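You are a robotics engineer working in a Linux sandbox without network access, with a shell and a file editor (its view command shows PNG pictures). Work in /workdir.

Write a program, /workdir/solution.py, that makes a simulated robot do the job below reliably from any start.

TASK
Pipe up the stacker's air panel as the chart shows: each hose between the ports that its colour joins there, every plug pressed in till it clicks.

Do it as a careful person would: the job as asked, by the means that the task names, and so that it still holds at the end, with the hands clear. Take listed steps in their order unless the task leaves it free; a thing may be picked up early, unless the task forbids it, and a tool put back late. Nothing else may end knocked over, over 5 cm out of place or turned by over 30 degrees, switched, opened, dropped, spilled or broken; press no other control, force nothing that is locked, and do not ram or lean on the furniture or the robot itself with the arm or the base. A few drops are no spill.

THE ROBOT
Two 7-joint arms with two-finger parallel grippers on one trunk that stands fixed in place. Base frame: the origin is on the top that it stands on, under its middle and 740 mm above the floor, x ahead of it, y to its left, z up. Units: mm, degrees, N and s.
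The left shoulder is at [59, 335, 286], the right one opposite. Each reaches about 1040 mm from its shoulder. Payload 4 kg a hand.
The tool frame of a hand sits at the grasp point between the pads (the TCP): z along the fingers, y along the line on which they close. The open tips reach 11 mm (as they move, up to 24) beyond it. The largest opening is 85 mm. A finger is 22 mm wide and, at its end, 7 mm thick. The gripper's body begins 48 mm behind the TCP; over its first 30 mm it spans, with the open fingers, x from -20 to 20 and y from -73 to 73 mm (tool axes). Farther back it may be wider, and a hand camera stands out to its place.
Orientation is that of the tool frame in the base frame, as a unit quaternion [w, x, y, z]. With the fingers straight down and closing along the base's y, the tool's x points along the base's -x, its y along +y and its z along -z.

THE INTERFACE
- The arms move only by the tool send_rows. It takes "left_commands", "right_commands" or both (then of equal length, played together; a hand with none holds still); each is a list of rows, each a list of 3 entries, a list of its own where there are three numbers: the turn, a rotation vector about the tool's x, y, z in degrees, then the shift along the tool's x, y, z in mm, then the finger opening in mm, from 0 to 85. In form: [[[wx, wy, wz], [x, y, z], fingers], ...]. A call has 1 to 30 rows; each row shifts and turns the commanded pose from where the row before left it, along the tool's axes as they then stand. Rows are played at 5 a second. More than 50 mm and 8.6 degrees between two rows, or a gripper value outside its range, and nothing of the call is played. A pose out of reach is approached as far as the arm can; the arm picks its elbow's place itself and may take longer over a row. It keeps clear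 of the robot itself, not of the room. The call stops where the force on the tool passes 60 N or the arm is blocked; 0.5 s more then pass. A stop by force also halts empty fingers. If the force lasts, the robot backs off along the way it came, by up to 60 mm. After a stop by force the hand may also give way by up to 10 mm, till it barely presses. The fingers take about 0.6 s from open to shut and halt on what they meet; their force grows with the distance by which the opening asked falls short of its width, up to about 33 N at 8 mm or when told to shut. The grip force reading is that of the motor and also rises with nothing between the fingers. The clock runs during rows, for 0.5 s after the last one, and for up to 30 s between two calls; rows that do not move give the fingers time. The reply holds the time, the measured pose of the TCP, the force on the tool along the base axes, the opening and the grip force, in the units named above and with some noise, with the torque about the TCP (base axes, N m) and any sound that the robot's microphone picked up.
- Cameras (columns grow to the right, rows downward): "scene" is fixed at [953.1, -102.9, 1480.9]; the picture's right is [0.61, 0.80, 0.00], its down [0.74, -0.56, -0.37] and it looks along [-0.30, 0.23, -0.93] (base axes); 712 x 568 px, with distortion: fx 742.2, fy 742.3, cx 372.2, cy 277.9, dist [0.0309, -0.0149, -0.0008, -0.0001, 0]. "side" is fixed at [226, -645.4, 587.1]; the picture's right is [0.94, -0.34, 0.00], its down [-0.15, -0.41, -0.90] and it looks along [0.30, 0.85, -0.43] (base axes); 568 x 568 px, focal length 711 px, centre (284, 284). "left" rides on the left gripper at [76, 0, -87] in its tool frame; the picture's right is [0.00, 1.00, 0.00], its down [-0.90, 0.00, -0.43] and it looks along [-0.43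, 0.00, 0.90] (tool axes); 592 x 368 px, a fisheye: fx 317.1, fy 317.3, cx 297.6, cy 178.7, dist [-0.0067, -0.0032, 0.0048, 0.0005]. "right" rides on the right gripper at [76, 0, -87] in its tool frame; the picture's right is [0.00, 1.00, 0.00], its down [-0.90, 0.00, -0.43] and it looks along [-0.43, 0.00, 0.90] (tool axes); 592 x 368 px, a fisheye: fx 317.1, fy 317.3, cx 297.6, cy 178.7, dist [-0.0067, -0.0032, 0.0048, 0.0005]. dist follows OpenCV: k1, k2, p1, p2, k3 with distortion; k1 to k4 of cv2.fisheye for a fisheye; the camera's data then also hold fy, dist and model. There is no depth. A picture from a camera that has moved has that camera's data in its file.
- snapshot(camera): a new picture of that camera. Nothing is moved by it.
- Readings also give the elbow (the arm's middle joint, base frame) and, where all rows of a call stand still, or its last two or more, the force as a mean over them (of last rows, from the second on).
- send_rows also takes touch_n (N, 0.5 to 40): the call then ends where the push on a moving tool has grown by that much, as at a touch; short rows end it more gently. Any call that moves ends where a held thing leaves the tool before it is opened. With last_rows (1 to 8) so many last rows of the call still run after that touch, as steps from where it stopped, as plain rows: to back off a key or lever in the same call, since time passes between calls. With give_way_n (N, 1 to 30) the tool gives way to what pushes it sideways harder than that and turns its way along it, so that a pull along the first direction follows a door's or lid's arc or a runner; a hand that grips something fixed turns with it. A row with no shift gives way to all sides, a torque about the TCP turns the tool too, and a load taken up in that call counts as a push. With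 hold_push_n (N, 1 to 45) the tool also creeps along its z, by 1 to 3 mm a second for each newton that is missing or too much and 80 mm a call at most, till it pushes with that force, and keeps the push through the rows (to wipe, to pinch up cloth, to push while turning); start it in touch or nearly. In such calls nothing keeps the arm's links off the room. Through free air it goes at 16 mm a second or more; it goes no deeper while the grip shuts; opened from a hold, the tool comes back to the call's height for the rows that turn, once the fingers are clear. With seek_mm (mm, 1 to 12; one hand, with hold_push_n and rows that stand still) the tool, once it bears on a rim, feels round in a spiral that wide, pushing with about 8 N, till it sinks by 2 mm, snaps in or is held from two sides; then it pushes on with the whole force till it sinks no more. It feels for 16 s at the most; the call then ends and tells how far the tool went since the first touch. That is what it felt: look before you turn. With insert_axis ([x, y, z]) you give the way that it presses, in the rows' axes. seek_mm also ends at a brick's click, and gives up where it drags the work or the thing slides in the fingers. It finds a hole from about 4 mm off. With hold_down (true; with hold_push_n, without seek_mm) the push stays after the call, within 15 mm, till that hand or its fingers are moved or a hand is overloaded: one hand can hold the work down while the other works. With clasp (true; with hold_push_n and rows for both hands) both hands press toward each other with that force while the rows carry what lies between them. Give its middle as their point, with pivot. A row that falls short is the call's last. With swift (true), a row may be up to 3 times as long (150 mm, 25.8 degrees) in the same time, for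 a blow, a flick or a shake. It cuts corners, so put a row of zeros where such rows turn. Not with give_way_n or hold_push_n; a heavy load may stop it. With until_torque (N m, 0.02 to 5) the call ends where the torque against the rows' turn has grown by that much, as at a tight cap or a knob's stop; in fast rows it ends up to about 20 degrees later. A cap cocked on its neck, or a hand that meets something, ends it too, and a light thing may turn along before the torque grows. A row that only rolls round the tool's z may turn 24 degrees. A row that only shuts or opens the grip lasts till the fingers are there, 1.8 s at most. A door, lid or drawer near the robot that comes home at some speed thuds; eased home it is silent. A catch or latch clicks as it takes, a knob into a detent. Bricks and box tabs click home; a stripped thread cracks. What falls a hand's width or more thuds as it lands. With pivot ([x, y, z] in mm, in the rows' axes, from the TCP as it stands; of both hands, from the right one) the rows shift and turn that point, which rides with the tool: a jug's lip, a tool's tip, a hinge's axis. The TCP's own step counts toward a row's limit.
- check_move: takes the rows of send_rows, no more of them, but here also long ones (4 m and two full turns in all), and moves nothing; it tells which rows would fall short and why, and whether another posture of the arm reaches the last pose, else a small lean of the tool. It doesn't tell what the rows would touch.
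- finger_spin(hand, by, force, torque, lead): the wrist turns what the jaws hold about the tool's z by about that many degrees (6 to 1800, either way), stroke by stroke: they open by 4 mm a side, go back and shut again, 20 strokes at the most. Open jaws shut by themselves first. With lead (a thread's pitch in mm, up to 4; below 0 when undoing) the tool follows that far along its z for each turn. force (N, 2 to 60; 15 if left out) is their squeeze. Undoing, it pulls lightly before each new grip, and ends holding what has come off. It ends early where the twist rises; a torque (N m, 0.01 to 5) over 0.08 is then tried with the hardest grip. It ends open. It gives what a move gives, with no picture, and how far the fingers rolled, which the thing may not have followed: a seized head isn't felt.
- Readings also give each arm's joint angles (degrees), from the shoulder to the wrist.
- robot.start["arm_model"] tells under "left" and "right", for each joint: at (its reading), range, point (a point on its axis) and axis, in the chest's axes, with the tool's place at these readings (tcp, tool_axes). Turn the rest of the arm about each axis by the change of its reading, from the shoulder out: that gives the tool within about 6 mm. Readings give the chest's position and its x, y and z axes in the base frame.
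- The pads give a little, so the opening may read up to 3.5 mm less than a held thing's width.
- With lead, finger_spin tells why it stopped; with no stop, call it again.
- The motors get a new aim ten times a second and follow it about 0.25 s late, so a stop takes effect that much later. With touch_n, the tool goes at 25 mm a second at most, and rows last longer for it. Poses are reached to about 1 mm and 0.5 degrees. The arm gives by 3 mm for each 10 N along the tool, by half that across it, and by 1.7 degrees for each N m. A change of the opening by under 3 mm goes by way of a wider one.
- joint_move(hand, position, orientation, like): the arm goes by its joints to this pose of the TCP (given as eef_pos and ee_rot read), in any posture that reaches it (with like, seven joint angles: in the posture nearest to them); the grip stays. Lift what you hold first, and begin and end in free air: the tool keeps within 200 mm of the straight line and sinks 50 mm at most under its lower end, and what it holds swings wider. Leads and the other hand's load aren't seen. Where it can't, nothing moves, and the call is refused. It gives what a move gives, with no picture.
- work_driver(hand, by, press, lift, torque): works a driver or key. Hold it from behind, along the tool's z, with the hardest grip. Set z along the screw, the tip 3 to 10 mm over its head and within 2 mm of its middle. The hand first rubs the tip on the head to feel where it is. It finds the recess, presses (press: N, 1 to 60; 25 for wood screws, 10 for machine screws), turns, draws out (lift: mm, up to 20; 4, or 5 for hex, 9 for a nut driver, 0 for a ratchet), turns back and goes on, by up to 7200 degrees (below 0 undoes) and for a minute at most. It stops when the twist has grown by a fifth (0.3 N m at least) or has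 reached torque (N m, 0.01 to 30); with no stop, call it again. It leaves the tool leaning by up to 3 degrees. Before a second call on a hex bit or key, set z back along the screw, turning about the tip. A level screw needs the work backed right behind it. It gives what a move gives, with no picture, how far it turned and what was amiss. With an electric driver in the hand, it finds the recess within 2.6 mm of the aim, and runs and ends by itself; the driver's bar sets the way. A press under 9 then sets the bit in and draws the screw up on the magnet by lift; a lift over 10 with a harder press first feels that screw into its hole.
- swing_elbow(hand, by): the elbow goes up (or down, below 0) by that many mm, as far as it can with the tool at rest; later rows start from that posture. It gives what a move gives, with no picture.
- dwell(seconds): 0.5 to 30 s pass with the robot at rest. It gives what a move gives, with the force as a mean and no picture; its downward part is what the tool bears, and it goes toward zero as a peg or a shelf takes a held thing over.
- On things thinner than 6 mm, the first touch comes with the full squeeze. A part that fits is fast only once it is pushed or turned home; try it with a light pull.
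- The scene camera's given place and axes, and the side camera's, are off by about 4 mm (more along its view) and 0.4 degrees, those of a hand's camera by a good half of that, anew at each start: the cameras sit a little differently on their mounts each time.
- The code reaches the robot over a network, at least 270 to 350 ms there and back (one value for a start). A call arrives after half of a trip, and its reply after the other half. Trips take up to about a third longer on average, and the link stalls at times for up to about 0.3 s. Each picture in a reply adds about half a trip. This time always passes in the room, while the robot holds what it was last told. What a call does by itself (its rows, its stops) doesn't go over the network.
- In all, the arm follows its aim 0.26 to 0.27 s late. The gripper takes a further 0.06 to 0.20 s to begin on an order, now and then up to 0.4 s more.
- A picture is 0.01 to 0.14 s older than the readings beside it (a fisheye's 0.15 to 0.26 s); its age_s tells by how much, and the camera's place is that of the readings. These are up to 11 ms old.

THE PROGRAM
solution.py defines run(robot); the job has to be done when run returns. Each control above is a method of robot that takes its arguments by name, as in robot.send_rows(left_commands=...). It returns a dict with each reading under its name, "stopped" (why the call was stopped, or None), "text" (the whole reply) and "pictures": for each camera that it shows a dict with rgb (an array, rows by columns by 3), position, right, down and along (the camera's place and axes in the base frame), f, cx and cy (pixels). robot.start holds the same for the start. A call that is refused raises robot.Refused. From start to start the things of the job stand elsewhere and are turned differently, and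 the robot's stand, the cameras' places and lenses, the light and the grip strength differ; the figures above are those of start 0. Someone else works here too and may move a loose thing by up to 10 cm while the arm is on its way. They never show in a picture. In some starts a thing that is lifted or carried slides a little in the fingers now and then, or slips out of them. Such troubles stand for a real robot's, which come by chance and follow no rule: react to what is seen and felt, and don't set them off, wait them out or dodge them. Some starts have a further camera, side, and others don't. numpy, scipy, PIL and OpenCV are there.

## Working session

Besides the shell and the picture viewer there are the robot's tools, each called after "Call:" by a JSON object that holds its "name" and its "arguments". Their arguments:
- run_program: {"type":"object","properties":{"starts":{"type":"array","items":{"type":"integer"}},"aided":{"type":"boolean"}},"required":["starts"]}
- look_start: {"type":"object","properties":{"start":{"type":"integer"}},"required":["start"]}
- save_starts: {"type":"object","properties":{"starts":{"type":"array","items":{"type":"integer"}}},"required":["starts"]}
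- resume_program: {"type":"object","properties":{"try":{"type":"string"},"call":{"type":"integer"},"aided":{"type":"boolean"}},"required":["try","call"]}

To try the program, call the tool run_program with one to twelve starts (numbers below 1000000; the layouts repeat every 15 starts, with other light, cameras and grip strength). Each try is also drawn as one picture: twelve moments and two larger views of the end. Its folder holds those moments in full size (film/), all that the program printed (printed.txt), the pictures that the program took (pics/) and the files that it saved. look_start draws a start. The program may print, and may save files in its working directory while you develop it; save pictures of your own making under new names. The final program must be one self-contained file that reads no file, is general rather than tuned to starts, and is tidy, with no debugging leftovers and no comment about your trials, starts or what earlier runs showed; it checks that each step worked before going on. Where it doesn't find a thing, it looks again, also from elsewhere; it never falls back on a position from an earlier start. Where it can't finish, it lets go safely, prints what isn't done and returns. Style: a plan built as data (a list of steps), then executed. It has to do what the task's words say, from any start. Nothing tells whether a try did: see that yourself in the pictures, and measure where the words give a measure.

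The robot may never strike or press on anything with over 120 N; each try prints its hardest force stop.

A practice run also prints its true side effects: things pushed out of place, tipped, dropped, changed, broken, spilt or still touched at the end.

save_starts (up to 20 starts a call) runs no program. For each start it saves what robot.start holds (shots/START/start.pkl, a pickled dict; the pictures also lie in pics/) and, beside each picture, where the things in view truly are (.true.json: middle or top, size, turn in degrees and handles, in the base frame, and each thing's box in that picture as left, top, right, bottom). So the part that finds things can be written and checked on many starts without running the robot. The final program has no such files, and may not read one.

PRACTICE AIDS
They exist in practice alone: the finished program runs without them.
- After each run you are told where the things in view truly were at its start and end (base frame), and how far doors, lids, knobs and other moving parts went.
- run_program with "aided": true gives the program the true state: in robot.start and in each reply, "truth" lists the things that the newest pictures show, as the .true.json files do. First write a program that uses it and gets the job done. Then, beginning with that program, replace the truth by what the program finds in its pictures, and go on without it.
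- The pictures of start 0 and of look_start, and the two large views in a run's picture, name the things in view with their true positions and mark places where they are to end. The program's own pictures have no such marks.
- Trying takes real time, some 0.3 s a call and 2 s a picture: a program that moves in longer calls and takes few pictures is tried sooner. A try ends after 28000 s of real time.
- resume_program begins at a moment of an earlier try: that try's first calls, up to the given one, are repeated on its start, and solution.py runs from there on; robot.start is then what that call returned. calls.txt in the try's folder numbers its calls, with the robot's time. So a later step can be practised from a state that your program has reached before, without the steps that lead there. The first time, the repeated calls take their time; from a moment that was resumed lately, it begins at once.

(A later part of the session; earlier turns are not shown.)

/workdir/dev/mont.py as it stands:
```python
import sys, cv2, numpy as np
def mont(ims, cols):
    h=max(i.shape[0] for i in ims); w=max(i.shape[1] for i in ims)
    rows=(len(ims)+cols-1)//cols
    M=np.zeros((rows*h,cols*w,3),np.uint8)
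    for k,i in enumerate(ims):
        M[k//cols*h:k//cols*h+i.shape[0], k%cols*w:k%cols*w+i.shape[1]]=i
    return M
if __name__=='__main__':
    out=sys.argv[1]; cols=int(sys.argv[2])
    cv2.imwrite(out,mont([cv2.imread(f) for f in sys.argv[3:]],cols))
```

```bash
cd /workdir/dev; cat src/70_plan*
```

```text
# ---------------------------------------------------------------- choosing how to hold and seat a plug

TILTS = np.array([35.0, 45.0, 55.0])  # of the fingers toward the nipple, from square to the plug
ROLLS = np.arange(0.0, 360.0, 15.0)   # the sides of a plug that the hand may come from
OPENING = 32.0
HOVER = NIPPLE_LENGTH + 12.0          # over its seat, where a plug is looked at once more
STAGING_COST = 25.0
HAND_COSTS = np.array([0.0, 2.0])


def grip_pose(tilt, depth, side=1):
    """The tool in a plug's frame, the pads' corners this deep past its axis; side 1 has the camera at the nipple."""
    t = np.radians(np.asarray(tilt, float))[..., None]
    z, along = np.cos(t) * [-1, 0, 0] + np.sin(t) * UP, np.sin(t) * [1, 0, 0] + np.cos(t) * UP
    corner = np.array([-depth, 0, -2.0])
    return Pose(corner + np.where(t < 0, -11, 11) * along - 23.5 * z, frame(z, np.asarray(side)[..., None] * along))


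def grip_depth(plug):
    return 7.0 if plug.lying else 9.5


def cheapest(costs, most):
    """The indices of the lowest costs that aren't blocked, lowest first."""
    order = np.argsort(costs, None)[:most]
    return zip(*np.unravel_index(order[costs.ravel()[order] < BLOCKED], costs.shape))


def strain(swing, twist):
    """The cost of swinging an arch round its seated plug, and of turning the other plug beyond that."""
    return 3 * (swing / 100) ** 4 + 3 * (twist / 90) ** 2 + 3 * (twist / 110) ** 6


@dataclass
class Handling:
    """One way to take a plug and bring it somewhere."""
    hand: str
    plug: Plug
    start: Pose           # the plug's frame as it is taken
    grip: Pose            # the tool in that frame
    way: list             # the frames that it then passes in straight lines
    cost: float
    port: str = None
    seat: Pose = None     # the plug's frame in that port
    stands: tuple = None  # postures to come in from, with their costs and tool poses


class Planner:
    """Weighs the ways to hold plugs, by hand, tilt and roll, against what is in the way."""

    def __init__(self, rig, room, pilot):
        self.rig, self.room, self.pilot = rig, room, pilot

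    def hard_cost(self, tools, opening=OPENING):
        """The cost of the hand's nearness to bench, panel, chart and robot."""
        spheres = hand_spheres(opening)
        points = tools.points(spheres[:, :3])
        bench = self.room.bench_gap(points) - spheres[:, 3]
        pads, rest = bench[..., :PADS].min(-1), bench[..., PADS:].min(-1)
        far = (self.room.far_gap(points) - spheres[:, 3]).min(-1)
        cost = 2 * shortfall(pads, 3) + 10 * shortfall(rest, 14) + 14 * shortfall(far, 45)
        return cost + BLOCKED * ((pads < -1.5) | (rest < 1) | (far < 8))

    def soft_cost(self, tools, cloud, lifts=(0, 45, 90, 145, 205), opening=OPENING):
        """The cost of the hand's nearness to hoses at these poses, above them and as it backs off."""
        spheres = np.vstack([hand_spheres(opening), [(0, 0, -270, 46), (0, 0, -310, 62)]])
        ways = [tools.shifted(lift * UP) for lift in lifts] + [tools.backed(back) for back in (35, 70)]
        return np.max([cloud.cost(way.points(spheres[:, :3]), spheres[:, 3], 16) for way in ways], 0)

    def reach_costs(self, tools):
        """The cost of the best posture of each arm for each pose."""
        costs = np.full((len(HANDS), len(tools.p)), BLOCKED)
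        for cost, hand in zip(costs, HANDS):
            index, q = self.rig.arms[hand].postures(tools)
            np.minimum.at(cost, index, self.pilot.posture_cost(hand, q, hoses=False))
        return costs + HAND_COSTS[:, None]

    def rate(self, tools, own, clouds):
        """Costs by (what is in the way, hand, pose): first what is always there, then each cloud."""
        costs = np.zeros((1 + len(clouds), len(HANDS), len(tools.p)))
        costs[0] = self.hard_cost(tools)
        free = np.flatnonzero(costs[0, 0] < BLOCKED)
        costs[0][:, free] += self.reach_costs(tools[free])
        free = np.flatnonzero(costs[0].min(0) < BLOCKED)
        if len(free):
            costs[0][:, free] += self.soft_cost(tools[free], own, [0])
            for cost, cloud in zip(costs[1:], clouds):
                cost[:, free] = self.soft_cost(tools[free], cloud)
        return costs

    def holds(self, plug, hose, clouds):
        """The costs of holding this plug of this hose, by (what is in the way, hand, tilt, roll)."""
        tilt, roll = grid(TILTS, ROLLS)
        tools = plug.frames(roll) * grip_pose(tilt, grip_depth(plug))
        costs = self.rate(tools, Cloud(hose.beads(plug)), clouds)
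        costs[0] += 0.6 * (tilt != 45) + (4 * (wrap(roll) / 15) ** 2 if plug.middle[2] < 20 and plug.lying else 0)
        return costs.reshape(costs.shape[:2] + (len(TILTS), len(ROLLS)))

    def hanging(self, seated, azimuth):
        """The hose as it stands when one plug is seated and the arch points this way."""
        place = seated.middle * [1, 1, 0] + ARCH_SPAN * heading(azimuth)
        place = place + (self.room.ground(place) + SLEEVE_HALF + NIPPLE_LENGTH) * UP
        return Hose(seated.colour, [seated, Plug(seated.colour, place, -UP)])

    def port_costs(self, colour, port, partner, clouds):
        """The costs of seating a first plug here, of taking the other one by where it lands, and of a second plug."""
        seated = self.room.seated(colour, port)
        first = self.holds(seated, Hose(colour, [seated]), clouds)
        second = self.holds(seated, Hose(colour, [seated, self.room.seated(colour, partner)]), clouds)
        landings = []
        for azimuth in ROLLS[::2]:
            hose = self.hanging(seated, azimuth)
            plug = hose.plugs[1]
            costs = self.holds(plug, hose, clouds)
            around = plug.middle + 12 * heading(np.arange(0, 360, 45))
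            drop = np.concatenate([hose.curve()[8::2], plug.middle + np.arange(0, 260, 20)[:, None] * UP])
            costs[0] += 4 * ramp(np.ptp(self.room.ground(around)), 6, 20)
            costs[0] += 12 * shortfall(self.room.far_gap(drop).min(), 45) + 6 * shortfall(self.room.bench_gap(plug.middle), 18)
            costs[1:] += np.reshape([2 * cloud.cost(drop, 8, 30) for cloud in clouds], (-1, 1, 1, 1))
            landings.append(costs)
        return first, np.stack(landings, 1), second

    def seating_costs(self, ports, tables, present):
        """The cost of the whole hose by (first port, side of the other plug, hand, tilt, roll) of the first seating."""
        result = []
        for one, other in (ports, ports[::-1]):
            first, landing, second = (np.tensordot([1, *present], table, 1) for table in
                                      (tables[one][0], tables[one][1], tables[other][2]))
            swing = wrap(bearing(self.room.port(other) - self.room.port(one)) - ROLLS[::2])[:, None, None]
            carry = strain(swing, wrap(ROLLS - ROLLS[:, None] - swing))
            finish = (landing[..., None] + second[:, :, None] + carry[:, None, None]).min((1, 2, 3, 4)).clip(0, 200)
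            finish = np.interp(ROLLS, ROLLS[::2], finish, period=360)
            finish = 0.6 * finish + 0.2 * (np.roll(finish, 1) + np.roll(finish, -1))
            result.append([first + np.roll(finish, side * len(ROLLS) // 4) for side in (1, -1)])
        return np.array(result)

    def pick_costs(self, hose):
        """The cost of picking a loose hose up, by (side of the other plug, hand, tilt), with the plug and roll."""
        costs = np.full((2, len(HANDS), len(TILTS)), BLOCKED)
        choices = np.empty(costs.shape, object)
        for plug in hose.plugs:
            holds = self.holds(plug, hose, [self.room.cloud(hose.colour)]).sum(0) + 20 * ramp(plug.match, 0.65, 0.4)
            for hand, tilt in np.ndindex(holds.shape[:2]):
                roll = ROLLS[holds[hand, tilt].argmin()]
                side = int(hose.other(plug) is not None and plug.frames(roll).local(hose.other(plug).middle)[1] < 0)
                if holds[hand, tilt].min() < costs[side, hand, tilt]:
                    costs[side, hand, tilt], choices[side, hand, tilt] = holds[hand, tilt].min(), (plug, roll)
        return costs, choices

    def order(self, joins):
        """The order of the hoses in which those already fitted are least in the way."""
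        self.pilot.take_stock()
        arches = {c: Cloud(Hose(c, [self.room.seated(c, port) for port in ports]).beads()) for c, ports in joins.items()}
        costs = {}
        for colour, ports in joins.items():
            others = [c for c in joins if c != colour]
            tables = {one: self.port_costs(colour, one, other, [arches[c] for c in others])
                      for one, other in (ports, ports[::-1])}
            picks = np.minimum(self.pick_costs(self.room.hoses[colour])[0], STAGING_COST)[..., None]
            for present in itertools.product((0, 1), repeat=len(others)):
                before = frozenset(itertools.compress(others, present))
                costs[colour, before] = (self.seating_costs(ports, tables, present) + picks).min()
        return min(itertools.permutations(joins),
                   key=lambda order: sum(costs[c, frozenset(order[:i])] for i, c in enumerate(order)))

    def complete(self, option):
        """Adds to a handling the postures from which the arm can do all of it, and the least cost of these."""
        hand, pilot, arm = option.hand, self.pilot, self.rig.arms[option.hand]
        tool = option.start * option.grip
        q = arm.postures(Pose.joined([tool]))[1]
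        if not len(q):
            option.cost = BLOCKED
            return option
        end, costs = pilot.trace(hand, q, [tool] + [pose * option.grip for pose in option.way])
        if option.seat is not None and len(option.way) == 1:
            over, over_costs, _ = self.over_port(hand, option.seat * option.grip)
            costs += (np.abs(end[:, None] - over).max(-1) / 40 + over_costs).min(-1, initial=BLOCKED)
        stands = [tool.backed(70), tool.backed(45)]
        if option.plug.lying:
            stands[1:] = [tool.backed(25).shifted(55 * UP), tool.backed(-15).shifted(75 * UP)]
        traced = [pilot.trace(hand, q, [tool, stand]) for stand in stands]
        option.stands = (np.concatenate([q for q, _ in traced]),
                         np.concatenate([np.maximum(costs, cost) + i for i, (_, cost) in enumerate(traced)]),
                         Pose.joined([stand for stand in stands for _ in q]))
        option.cost += (option.stands[1] + 0.2 * pilot.travel_time(hand, option.stands[0])).min()
        return option

    def over_port(self, hand, tool):
        """The postures from which the tool can come straight down to this pose, their costs and tool poses."""
        q = self.rig.arms[hand].postures(Pose.joined([tool]))[1]
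        if not len(q):
            return q, np.zeros(0), tool
        tools, postures, costs = [tool], [q], [np.zeros(len(q))]
        for lift in (140, 220, 300):
            tools.append(tool.shifted(lift * UP))
            q, cost = self.pilot.trace(hand, q, tools[-2:])
            postures.append(q)
            costs.append(np.maximum(cost, costs[-1]))
        return np.concatenate(postures[1:]), np.concatenate(costs[1:]), Pose.joined([t for t in tools[1:] for _ in q])

    def best(self, options, most):
        """The cheapest of the first few handlings once their postures are worked out, or None."""
        best = None
        for tried, option in enumerate(options):
            if option.cost >= BLOCKED or best is not None and (tried >= most or option.cost > best.cost - 1):
                break
            if self.complete(option).cost < (BLOCKED if best is None else best.cost):
                best = option
        return best

    def first_plug(self, hose, ports):
        """How to seat one plug of a hose that lies loose, or None if it is better laid out anew."""
        self.pilot.take_stock(carried=hose.colour)
        tables = {one: self.port_costs(hose.colour, one, other, [self.pilot.cloud]) for one, other in (ports, ports[::-1])}
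        picks, choices = self.pick_costs(hose)
        costs = self.seating_costs(ports, tables, [1]) + picks[..., None] + BLOCKED * (picks[..., None] > STAGING_COST)

        def options():
            for port, side, hand, tilt, roll in cheapest(costs, 40):
                plug, pick_roll = choices[side, hand, tilt]
                start, seat = plug.frames(pick_roll), self.room.seated(hose.colour, ports[port]).frames(ROLLS[roll])
                yield Handling(HANDS[hand], plug, start, grip_pose(TILTS[tilt], grip_depth(plug)), [start.shifted(100 * UP)],
                               costs[port, side, hand, tilt, roll], ports[port], seat)

        return self.best(options(), 6)

    def second_plug(self, hose, port):
        """How to seat the plug that hangs from the arch, or None."""
        self.pilot.take_stock(carried=hose.colour)
        anchor, plug, seated = hose.seated[0], hose.loose[0], self.room.seated(hose.colour, port)
        takes = self.holds(plug, hose, [self.pilot.cloud]).sum(0)
        seats = self.holds(seated, Hose(hose.colour, [anchor, seated]), [self.pilot.cloud]).sum(0)
        starts, ends = plug.frames(ROLLS), seated.frames(ROLLS)
        swing = wrap(bearing(seated.middle - anchor.middle) - bearing(plug.middle - anchor.middle))
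        upright = turn(unit(np.cross(plug.axis, -UP)) * angle_between(plug.axis, -UP))
        twist = wrap(ROLLS - bearing(apply(upright, starts.R[..., 0]))[:, None] - swing)
        costs = takes[..., None] + seats[:, :, None] + strain(swing, twist)

        def options():
            for hand, tilt, i, j in cheapest(costs, 60):
                grip = grip_pose(TILTS[tilt], grip_depth(plug))
                way, cost = self.way_round(anchor, starts[i], ends[j], swing + twist[i, j], grip)
                yield Handling(HANDS[hand], plug, starts[i], grip, way, costs[hand, tilt, i, j] + cost, port, ends[j])

        return self.best(options(), 8)

    def way_round(self, anchor, start, seat, yaw, grip):
        """The best way for a plug round the hose's seated end to just over its port, and its cost."""
        share = np.linspace(0, 1, 7)
        out = [(pose.p - anchor.middle) * [1, 1, 0] for pose in (start, seat)]
        angle = bearing(out[0]) + share * wrap(bearing(out[1]) - bearing(out[0]))
        tip = turn_of(turn(-yaw * UP) @ seat.R @ start.R.T)
        R = turn(share[:, None] * yaw * UP) @ turn(ramp(share, -0.1, 0.6)[:, None] * tip) @ start.R
        best = (None, np.inf)
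        for height, bulge in zip(*grid([115, 160, 205, 245, 280], [0, -25, 45, 90])):
            radius = norm(out[0]) + share * (norm(out[1]) - norm(out[0])) + bulge * np.sin(np.pi * share)
            level = np.maximum(height * np.array([0.85, 1, 1, 1, 1, 1, 0.85]), max(start.p[2], seat.p[2]) + 40)
            places = anchor.middle * [1, 1, 0] + radius[:, None] * heading(angle) + level[:, None] * UP
            way = [Pose(p, r) for p, r in zip(places, R)] + [seat.shifted(HOVER * UP)]
            frames = steps_through([start, *way], 22, 15)[1:]
            tools, spheres = frames * grip, hand_spheres(16)
            touch = (self.pilot.cloud.cost(frames.points([[0, 0, s] for s in (20, 0, -25, -60)]), 7, 25) * 2
                     + self.pilot.cloud.cost(tools.points(spheres[:, :3]), spheres[:, 3], 16)
                     + Cloud(Hose(anchor.colour, [anchor]).beads()).cost(tools.points(spheres[:, :3]), spheres[:, 3], 16))
            taut = np.hypot(radius, 1.25 * (level - anchor.middle[2])).max()
            cost = touch.max() + self.hard_cost(tools[2:], 16).max() + 15 * ramp(taut, 240, 320) ** 2 + height / 200
            best = min(best, (way, cost + BLOCKED * (taut > 320) + abs(bulge) / 200), key=lambda found: found[1])
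        return best

    def places(self, hose, plug, area):
        """Frames in which this plug could lie on the bench, its hose inside the area, and their costs."""
        shape = plug.frames(0).local(np.concatenate([hose.curve()[::3]] + [p.at(np.array([22, -12])) for p in hose.plugs]))
        if not plug.lying:
            shape = shape * [0, 1, 1]
        x, y, yaw = grid(np.arange(-330, 331, 30), np.arange(-330, 331, 30), ROLLS)
        frames = Pose(plug.middle * [1, 1, 0] + np.stack([x, y, SLEEVE_RADIUS + 0 * x], -1), frame(heading(yaw), UP))
        points = frames.points(shape) * [1, 1, 0] + SLEEVE_RADIUS * UP
        outside = (points[..., :2] @ area[:, :2].T + area[:, 2]).max((1, 2))
        frames, points, outside = (v[outside < 40] for v in (frames, points, outside))
        body = frames.points([[0, 0, 24], [0, 0, 0], [0, 0, -35]])
        costs = (4 * ramp(outside, 0, 40) + 10 * shortfall(self.room.bench_gap(points + 14 * UP).min(-1), 12)
                 + 20 * shortfall(self.room.far_gap(points).min(-1), 50) + self.pilot.cloud.cost(points, 4, 20).clip(0, 4)
                 + 8 * self.pilot.cloud.cost(body, 10, 25) + BLOCKED * (self.room.edge_gap(points).min(-1) < 30)
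                 + BLOCKED * (self.room.ground(frames.points(18 * np.vstack([np.eye(3), -np.eye(3)]))).max(-1) > 0))
        costs += norm(frames.p - plug.middle) / 80 + angle_between(frames.R[..., 2], plug.axis) / 60
        keep = np.argsort(costs)[:600]
        return frames[keep], costs[keep]

    def staging(self, hose, area):
        """How to lay a hose out anew so that it can be picked up at a useful tilt, or None."""
        self.pilot.take_stock(carried=hose.colour)
        cloud, options = self.pilot.cloud, []
        for plug in hose.plugs:
            rolls = [-12, 0, 12] if plug.lying and plug.middle[2] < 20 else ROLLS
            tilt, side, roll = grid([-60, -45, -30, -15, 15, 40], [1, -1], rolls)
            grips = grip_pose(tilt, grip_depth(plug), side)
            takes = self.rate(plug.frames(roll) * grips, Cloud(hose.beads(plug)), [cloud]).sum(0)
            takes += np.abs(wrap(roll)) / 4 * plug.lying + 0.5 * (side < 0) + 20 * ramp(plug.match, 0.65, 0.4)
            frames, costs = self.places(hose, plug, area)
            costs = costs + self.rate(frames * grip_pose(45, 7.0), Cloud(), [cloud]).sum(0).min(0) * 2
            frames, costs = frames[np.argsort(costs)[:40]], np.sort(costs)[:40]
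            for hand, i in cheapest(takes, 8):
                start = plug.frames(roll[i])
                ends = frames * Pose(0 * UP, spin(UP, -roll[i] * (plug.lying and abs(roll[i]) < 15)))
                total = takes[hand, i] + costs + self.rate(ends * grips[i], Cloud(), [cloud]).sum(0)[hand]
                for j, in cheapest(total, 3):
                    lift = (55 + self.room.ground(line(start.p, ends.p[j], 12)).max()) * UP
                    way = [start.shifted(lift), ends[j].shifted(lift), ends[j]]
                    options.append(Handling(HANDS[hand], plug, start, grips[i], way, total[j]))
        return self.best(sorted(options, key=lambda option: option.cost), 6)
```

```bash
cd /workdir/dev; cat src/80_job* log.py lib.py
```

```text
# ---------------------------------------------------------------- the job

FOUND = 0.55  # the least match at which a plug counts as seen


@dataclass
class Hold:
    """A plug in the fingers."""
    hand: str
    plug: Plug
    grip: Pose  # the tool in the plug's frame


class Job:
    def __init__(self, robot):
        self.rig, self.room = Rig(robot), Room()
        self.pilot = Pilot(self.rig, self.room)
        self.planner = Planner(self.rig, self.room, self.pilot)
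        self.survey = Survey(self.room, self.rig.mounts)
        self.hand, self.surveyed = "left", set()
        self.joins, self.area, self.hold = {}, None, None
        self.views = []  # the hand pictures since anything was last moved

    # ---- looking

    def look(self):
        self.views.append(self.rig.look(self.hand))
        return self.views[-1]

    def look_at(self, target, *sides, **rate):
        self.views.append(self.pilot.look_at(self.hand, target, *sides, **rate))
        return self.views[-1]

    def find_panel(self):
        self.room.panel = self.scene_panel = find_panel(self.rig.look("scene"))
        if self.room.panel is None:
            raise Setback("the panel isn't in view")

    def read_chart(self):
        room, colours = self.room, {}
        for attempt in range(6):
            target = room.panel.points([0, 350, 130]) if room.chart is None else room.chart.points([0, 70, 125])
            front = bearing(-room.panel.R[:, 1]) + np.array([-30, 0, 30])
            view = self.look_at(target, [360 + 25 * attempt], [45, 55], front, rate=self.unlike(self.views))
            chart = find_chart(view, norm(view.pose.p - target))
            if chart is not None:
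                room.chart = chart
                colours.update(read_chart(view, chart))
            self.joins = {c: [port for port in colours if colours[port] == c] for c in COLOURS}
            if all(len(ports) == 2 for ports in self.joins.values()):
                return
        raise Setback("the chart can't be read")

    @staticmethod
    def unlike(views):
        """A cost for tool poses that are turned like those of these pictures."""
        return lambda tools: sum(8 * shortfall(norm(turn_of(view.tool.R.T @ tools.R)), 130) for view in views)

    def survey_ports(self):
        """Looks at the ports from several sides, to learn the panel's pose and how the hand's camera sits."""
        taken = []
        for attempt in range(7):
            shift, distance = [(0, 270), (-70, 210), (70, 210)][attempt % 3]
            view = self.look_at(self.room.panel.points(PANEL_MIDDLE + [shift, 0, 0]), [distance, distance + 60], [55, 70, 85],
                                range(0, 360, 45), rate=self.unlike(taken))
            taken.append(view)
            self.survey.add(view, 7 if self.survey.sightings else 14)
            if sum(seen.mount is view.mount for seen, _, _ in self.survey.sightings) >= 3:
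                break
        if not self.survey.sightings:
            raise Setback("the ports can't be made out")
        self.surveyed.add(self.hand)

    def use(self, hand):
        if hand != self.hand:
            self.pilot.park(self.hand)
            self.hand = hand
        if hand not in self.surveyed:
            views = list(self.views)
            self.survey_ports()
            self.views = views

    def find_hoses(self):
        scene = self.rig.look("scene")
        scene.mount.correction = scene.given.inverse() * self.room.panel * self.scene_panel.inverse() * scene.given
        for colour, hose in self.room.hoses.items():
            spotted = [plug for view in [scene, *self.views] for plug in spot_lying(view, colour, self.room, 4)]
            hose.plugs = [plug for plug in distinct(spotted, 16) if plug.match > 0.42][:2]
        known = [self.room.panel.points([(x, y, 0) for x in PANEL_BLOCKS[0, :2] for y in PANEL_BLOCKS[0, 2:4]]),
                 self.room.chart.points([[-CHART_HALF_WIDTH, 0, 0], [CHART_HALF_WIDTH, 0, 0]])]
        self.area = ConvexHull(np.concatenate(known + [hose.curve() for hose in self.room.hoses.values()])[:, :2]).equations

    def refresh(self, hose):
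        """Updates a hose's loose plugs from the newest picture, and from older ones where they agree with it."""
        view, room = self.views[-1], self.room

        def allowed(points):
            apart = [norm(points - plug.middle) > 18 for plug in hose.seated]
            return np.all([room.may_hold_plug(points), points[:, 2] > -25, *apart], 0)

        guesses = [settle([view], plug) for plug in spot_lying(view, hose.colour, room, 3)]
        guesses += spot_anywhere(view, hose.colour, allowed)
        found = []
        for plug in distinct(guesses)[:4]:
            if plug.match > 0.4 and allowed(plug.middle[None])[0]:
                found.append(triangulate(self.views[-4:], plug))
        found = [plug for plug in distinct(found) if plug.match > FOUND and allowed(plug.middle[None])[0]]
        unseen = [plug for plug in hose.loose if not view.shows(plug.at(np.array([-12, 12]))).all()
                  and all(norm(plug.middle - other.middle) > 25 for other in found)]
        hose.plugs = (hose.seated + found + unseen)[:2]
        return [plug for plug in hose.loose if plug in found]

    def locate(self, hose):
        """Looks at a hose's loose plugs until one of them is seen from two sides."""
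        for attempt in range(4):
            if not hose.loose:
                raise Setback(f"no loose {hose.colour} plug is in view")
            target = np.mean([plug.middle for plug in hose.loose], 0)
            sights = [unit(view.pose.p - target) for view in self.views[-2:] if view.shows(target)]

            def rate(tools):
                eyes = tools.points([HAND_EYE])[:, 0]
                return norm(eyes - target) / 40 + sum(20 * shortfall(angle_between(eyes - target, s), 70) for s in sights)

            self.look_at(target, [170, 220, 290], [45, 60] if hose.loose[0].lying else [30, 42, 55], rate=rate)
            seen = self.refresh(hose)
            if seen and (seen[0].lying or seen[0].sides >= 2):
                return
        raise Setback(f"the {hose.colour} plug can't be made out")

    # ---- handling

    def take(self, option):
        """Closes the fingers on a plug, after a last look at it from close by."""
        rig, hand, hose = self.rig, option.hand, self.room.hoses[option.plug.colour]
        self.use(hand)
        if abs(rig.width(hand) - OPENING) > 3:
            rig.stay(hand, opening=OPENING)
        self.pilot.take_stock(hand)
        self.pilot.travel(hand, *option.stands)
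        self.look()
        plug = min(self.refresh(hose), key=lambda p: norm(p.middle - option.plug.middle), default=None)
        if plug is None or norm(plug.middle - option.plug.middle) > 18 or angle_between(plug.axis, option.plug.axis) > 20:
            raise Setback(f"the {hose.colour} plug isn't where it was")
        place = Pose(plug.middle, frame(plug.axis, option.start.R[:, 0]))
        tool = place * option.grip
        near = tool.shifted(22 * unit(rig.pose(hand).p - tool.p))
        self.views = []
        rig.move(hand, near, mm=12)
        rig.move(hand, tool, mm=5, touch_n=6)
        if norm(rig.pose(hand).p - tool.p) > 3.5:
            raise Setback(f"the fingers met something on their way to the {hose.colour} plug")
        rig.stay(hand, opening=0)
        if not 13.5 < rig.width(hand) < 17.5:
            raise Setback(f"the fingers closed to {rig.width(hand):.0f} mm, not on the {hose.colour} plug")
        inside = rig.pose(hand).inverse() * place
        flat = np.array([1, 0, 1])
        self.hold = Hold(hand, plug, Pose(inside.p * flat, frame(inside.R[:, 2] * flat, inside.R[:, 0] * flat)).inverse())
        self.look()

    def carry(self, *frames, **options):
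        """Takes the held plug straight through these frames."""
        stopped = self.rig.move(self.hand, *(pose * self.hold.grip for pose in frames), **options)
        if stopped or self.rig.width(self.hand) < 12:
            raise Setback(f"carrying the {self.hold.plug.colour} plug failed: {stopped}")

    def load_cost(self, option):
        """A cost for tool poses by what the hose that hangs from the fingers would come near."""
        hose, room, plug_frame = self.room.hoses[option.plug.colour], self.room, self.hold.grip.inverse()
        other = hose.other(self.hold.plug)
        side = 1 if other is None else np.sign(option.start.local(other.middle)[1])
        shape = np.array([(0, 0, 25), (0, 0, -60), (0, 3, -120), (0, 10, -175), (0, 35, -195), (0, 55, -160),
                          (0, 60, -100), (0, 60, -40), (0, 60, 20)]) * [1, side, 1]
        droop = np.array([0, 5, 15, 25, 35, 45, 55, 60, 65])[:, None] * UP

        def cost(tools):
            frames = tools * plug_frame
            points = frames.points(shape) - droop
            gaps = np.minimum(room.bench_gap(points) + 25, room.far_gap(points) - 10).min(-1)
            upset = ramp(frames.R[..., 2, 0], -0.1, -0.7) + ramp(frames.R[..., 2, 2], 0.3, 0.9)
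            return (shortfall(gaps.clip(-20), 50) + self.pilot.cloud.cost(points, 12, 35) + 0.7 * upset
                    + 0.6 * ramp(room.edge_gap(points).mean(-1), 90, 0) + 0.15 * ramp(frames.p[..., 2], 150, 500))

        return cost

    def press_in(self, option):
        """From just over its port, presses the held plug in till it clicks, and lets go of it."""
        rig, hand, hose = self.rig, self.hand, self.room.hoses[option.plug.colour]
        self.look()
        tool = option.seat * self.hold.grip
        snaps = rig.snaps
        rig.move(hand, tool.shifted((NIPPLE_LENGTH + 3) * UP), mm=6)
        rig.move(hand, tool.shifted(-2 * UP), mm=2.5, touch_n=4)
        for push in (20, 28):
            rig.stay(hand, 3, hold_push_n=push, seek_mm=5, insert_axis=(tool.R.T @ -UP).tolist())
            if rig.snaps > snaps:
                break
        else:
            raise Setback(f"the {hose.colour} plug didn't click into {option.port}")
        seated = self.room.seated(hose.colour, option.port)
        hose.plugs = [seated if plug is self.hold.plug else plug for plug in hose.plugs]
        self.let_go()
        return seated

    def let_go(self):
        self.rig.stay(self.hand, opening=OPENING)
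        self.rig.move(self.hand, self.rig.pose(self.hand).backed(65), mm=12)
        self.hold, self.views = None, []
        self.look()

    def stage(self, hose):
        option = self.planner.staging(hose, self.area)
        if option is None:
            raise Setback(f"the {hose.colour} hose is out of reach")
        self.take(option)
        *way, end = option.way
        self.carry(*way, end.shifted(12 * UP), mm=15)
        self.rig.move(self.hand, end * self.hold.grip, mm=4, touch_n=4)
        moved = end * option.start.inverse()
        hose.plugs = [Plug(hose.colour, moved.points(plug.middle), moved.R @ plug.axis, plug.match) for plug in hose.plugs]
        self.let_go()

    def seat_first(self, hose):
        self.locate(hose)
        option = self.planner.first_plug(hose, self.joins[hose.colour])
        if option is None:
            self.stage(hose)
            self.locate(hose)
            option = self.planner.first_plug(hose, self.joins[hose.colour])
            if option is None:
                raise Setback(f"the {hose.colour} hose can't be picked up as it lies")
        self.take(option)
        self.carry(*option.way, mm=15)
        self.pilot.take_stock(self.hand, hose.colour)
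        self.pilot.travel(self.hand, *self.planner.over_port(self.hand, option.seat * self.hold.grip), self.load_cost(option))
        self.carry(option.seat.shifted(HOVER * UP), mm=15)
        other = hose.other(self.hold.plug)
        side = 1 if other is None else np.sign(option.start.local(other.middle)[1])
        seated = self.press_in(option)
        hose.plugs = self.planner.hanging(seated, bearing(side * option.seat.R[:, 1])).plugs

    def seat_second(self, hose):
        expected = hose.plugs
        if not self.views or not self.refresh(hose):
            hose.plugs = expected
        self.locate(hose)
        port = next(port for port in self.joins[hose.colour] if port != hose.seated[0].port)
        option = self.planner.second_plug(hose, port)
        if option is None:
            raise Setback(f"the second {hose.colour} plug can't be reached")
        self.take(option)
        self.carry(*option.way, mm=10, touch_n=7)
        self.press_in(option)
        fit_sway([self.views[-1], self.rig.look("scene")], hose)

    def fit(self, colour):
        hose = self.room.hoses[colour]
        if not hose.seated:
            self.seat_first(hose)
        if len(hose.seated) < 2:
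            self.seat_second(hose)

    def recover(self):
        self.let_go()


@dataclass
class Step:
    what: str
    action: object
    arguments: tuple = ()
    tries: int = 3


def execute(job, plan):
    """Does the steps in turn, each again after a setback; returns those that stay undone."""
    undone = []
    for step in plan:
        for _ in range(step.tries):
            try:
                step.action(*step.arguments)
                break
            except Setback as setback:
                print(f"{step.what}: {setback}")
                job.recover()
        else:
            undone.append(step.what)
    return undone


def run(robot):
    job = Job(robot)
    undone = execute(job, [Step("find the panel", job.find_panel), Step("read the chart", job.read_chart),
                           Step("survey the ports", job.survey_ports), Step("find the hoses", job.find_hoses)])
    if not undone:
        undone = execute(job, [Step(f"fit the {colour} hose", job.fit, (colour,)) for colour in job.planner.order(job.joins)])
    print("Not done: " + "; ".join(undone) if undone else "All hoses are in.")


# ---- dev logging
import pickle, time, sys, traceback
np.set_printoptions(precision=1, suppress=True, linewidth=250)
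_F=open('log.txt','w'); _print=print; _T0=time.time()
def L(*a): _print(*a,file=_F,flush=True)
def print(*a): _print(f'#{_S["n"]}',*a,flush=True); L('!!',*a)
_S={'n':0,'cpu':0,'col':None,'job':None}
_call=Rig.call; _move=Rig.move
def _c(self,control,**k):
    t=time.time(); cpu=time.process_time()-_S['cpu']
    try:
        r=_call(self,control,**k)
    finally:
        _S['n']+=1; _S['cpu']=time.process_time()
    h=k.get('hand') or ('left' if 'left_commands' in k else 'right')
    n=self.now; ex=' '.join(f'{a[:5]}={b}' for a,b in k.items() if a in('touch_n','hold_push_n','seek_mm'))
    like=' dq %.0f'%np.abs(np.array(k['like'])-self.joints(h)).max() if 'like' in k else ' rows %d'%len(k.get(h+'_commands',[]))
    L(f"   #{_S['n']} t={n['time']:.0f} cpu {cpu:.0f} real {time.time()-t:.0f} {h[0]}{like} {ex} p{self.pose(h).p} q{self.joints(h).round().astype(int)} F{self.force(h)} w{self.width(h)} {n.get('heard','')} {[v for a,v in n.items() if 'first touch' in a] or ''} {(r or '')[:110]}")
    if 'seek_mm' in k: L('      text:',[l for l in n['text'].split('\n') if not any(l.startswith(x) for x in('left_','right_','chest','time'))])
    return r
def _m(self,hand,*goals,**k):
    r=_move(self,hand,*goals,**k); T=self.pose(hand)
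    L(f"      miss {T.p-goals[-1].p} {norm(turn_of(T.R.T@goals[-1].R)):.1f}deg")
    return r
def _true(T,col): return [t for t in T or [] if t['name']==f'{col} hose plug']
def _l(self,camera):
    cpu=time.process_time()-_S['cpu']
    r=self.robot.snapshot(camera=camera); _S['n']+=1; _S['cpu']=time.process_time()
    picture=r['pictures'][camera]
    hand = (self.pose(camera), self.width(camera)) if camera in HANDS else ()
    v=View(picture, self.mounts[camera], *hand); v.n=_S['n']; v.truth=r.get('truth')
    who='<'.join(sys._getframe(i).f_code.co_name for i in (2,3) )
    P=dict(picture); P['rgb']=cv2.imencode('.png',picture['rgb'])[1]
    j=_S['job']; hold=j and j.hold
    state=j and dict(panel=j.room.panel and (j.room.panel.p,j.room.panel.R),chart=j.room.chart and (j.room.chart.p,j.room.chart.R),
        hoses={c:[(p.middle,p.axis,p.match,p.port) for p in h.plugs] for c,h in j.room.hoses.items()},grip=hold and (hold.grip.p,hold.grip.R),col=_S['col'])
    with open('log.pkl','ab') as f: pickle.dump(dict(n=_S['n'],cam=camera,who=who,pic=P,now={k:x for k,x in self.now.items() if k not in('pictures','arm_model','text','truth')},truth=r.get('truth'),err=self.mounts[camera].error.copy(),state=state),f)
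    tp=_true(v.truth,_S['col'])
    L(f"   #{_S['n']} look {camera} ({who}) cpu {cpu:.0f} true",[(t['centre'],t['yaw'],t['tilt']) for t in tp])
    if hold and tp:
        f=self.pose(hold.hand)*hold.grip.inverse(); t=min(tp,key=lambda t:norm(t['centre']-f.p))
        L(f"      in-hand err (n,y,a) {f.local(t['centre'])-[0,0,1.5]} tilt believed {angle_between(f.R[:,2],-UP):.0f} true {t['tilt']}")
    return v
Rig.call=_c; Rig.look=_l; Rig.move=_m
def _P(p): return f"{p.middle} ax{(p.axis*100).round().astype(int)} m{p.match:.2f} s{p.sides}"
def _wrap(cls,name,before=None,after=None):
    f=getattr(cls,name)
    def g(self,*a,**k):
        if before: before(self,*a)
        r=f(self,*a,**k)
        if after: after(self,r,*a)
        return r
    setattr(cls,name,g)
def _opt(tag):
    def g(self,o,*a):
        if o is None: L(tag,None); return
        yaw=bearing(self.room.panel.R[:,0]); tilt=90-angle_between(o.grip.R[:,2],UP)
        L(f"{tag} {o.plug.colour} {o.hand} cost {o.cost:.1f} tilt {tilt:.0f} plug {self.room.panel.local(o.plug.middle)} x-from {wrap(bearing(o.start.R[:,0])-yaw):.0f}",
          f"-> {o.port} from {wrap(bearing(o.seat.R[:,0])-yaw):.0f} top {max(w.p[2] for w in o.way):.0f}" if o.port else f"-> {self.room.panel.local(o.way[-1].p)} dir {wrap(bearing(o.way[-1].R[:,2])-yaw):.0f}")
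    return g
def _ref(self,r,hose):
    tp=_true(self.views[-1].truth,hose.colour); out=[]
    for p in r:
        t=min(tp,key=lambda t:norm(t['centre']-p.middle),default=None)
        out.append(_P(p)+('' if t is None else f" err{p.at(1.5)-t['centre']} tilt {min(angle_between(p.axis,UP),angle_between(p.axis,-UP)):.0f}/{t['tilt']}"))
    L('   refresh',' | '.join(out))
_wrap(Job,'__init__',after=lambda s,r,*a:_S.update(job=s))
_wrap(Job,'fit',before=lambda s,c:(_S.update(col=c),L('== fit',c)))
_wrap(Job,'refresh',after=_ref)
_wrap(Job,'survey_ports',after=lambda s,r:L('survey',s.room.panel.p,bearing(s.room.panel.R[:,0]),s.rig.mounts[s.hand].error,[len(x[1]) for x in s.survey.sightings]))
_wrap(Job,'find_hoses',after=lambda s,r:L('hoses',*[f"\n  {c} {[_P(p) for p in h.plugs]}" for c,h in s.room.hoses.items()]))
_wrap(Planner,'order',after=lambda s,r,*a:L('order',r))
for _n in('first_plug','second_plug','staging'): _wrap(Planner,_n,after=_opt(_n))
_wrap(Pilot,'route',after=lambda s,r,h,a,b,*x:L(f'      route cost {r[0]:.1f} direct time {np.abs(a-b).max()/19:.1f} stops {len(r[1])-2}') if r[0]>np.abs(a-b).max()/19+8 else 0)
_run=run
def run(robot):
    try: _run(robot)
    finally:
        j=_S['job']
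        pickle.dump(dict(ports={p:j.room.port(p) for p in PORTS},joins=j.joins,sway={c:h.sway for c,h in j.room.hoses.items()}),open('end.pkl','wb'))
        _print(f"real {time.time()-_T0:.0f} s, cpu {time.process_time():.0f} s")
import glob, pickle, json, time, sys, os
_src=''.join(open(f).read() for f in sorted(glob.glob('/workdir/dev/src/*.py')))
open('/tmp/_all.py','w').write(_src)
exec(compile(_src,'/tmp/_all.py','exec'))
np.set_printoptions(precision=2, suppress=True, linewidth=170)
from mont import mont
def start(s): return pickle.load(open(f'/workdir/shots/{s}/start.pkl','rb'))
def truth(s,cam='scene'): return json.load(open(f'/workdir/shots/{s}/pics/000_{cam}.true.json'))['things']
def save(name,im): cv2.imwrite('/workdir/dev/'+name+'.png',np.clip(im,0,255).astype(np.uint8)[...,::-1])
def q2R(q): return Rotation.from_quat([q[1],q[2],q[3],q[0]]).as_matrix()
def readlog(run):
    out=[]
    with open(f'/workdir/runs/{run}/log.pkl','rb') as f:
        while True:
            try: d=pickle.load(f)
            except EOFError: break
            d['pic']['rgb']=cv2.imdecode(d['pic']['rgb'],-1); out.append(d)
    return out
def views(run,err=None):
    mounts={h:Mount([2.5]*3+[.3]*3) for h in HANDS}; mounts['scene']=Mount([6]*3+[.5]*3); mounts['side']=Mount([6]*3+[.5]*3)
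    V=[]
    for d in readlog(run):
        c=d['cam']; n=d['now']
        hand=(Pose(np.array(n[c+'_eef_pos']),q2R(n[c+'_ee_rot'])),n[c+'_grip_width']) if c in HANDS else ()
        v=View(d['pic'],mounts[c],*hand); v.raw=d['pic']['rgb']; v.n=d['n']; v.cam=c; v.who=d['who']; v.truth=d['truth']; v.now=n
        mounts[c].learn(d['err']); V.append(v)
    return V,mounts
```

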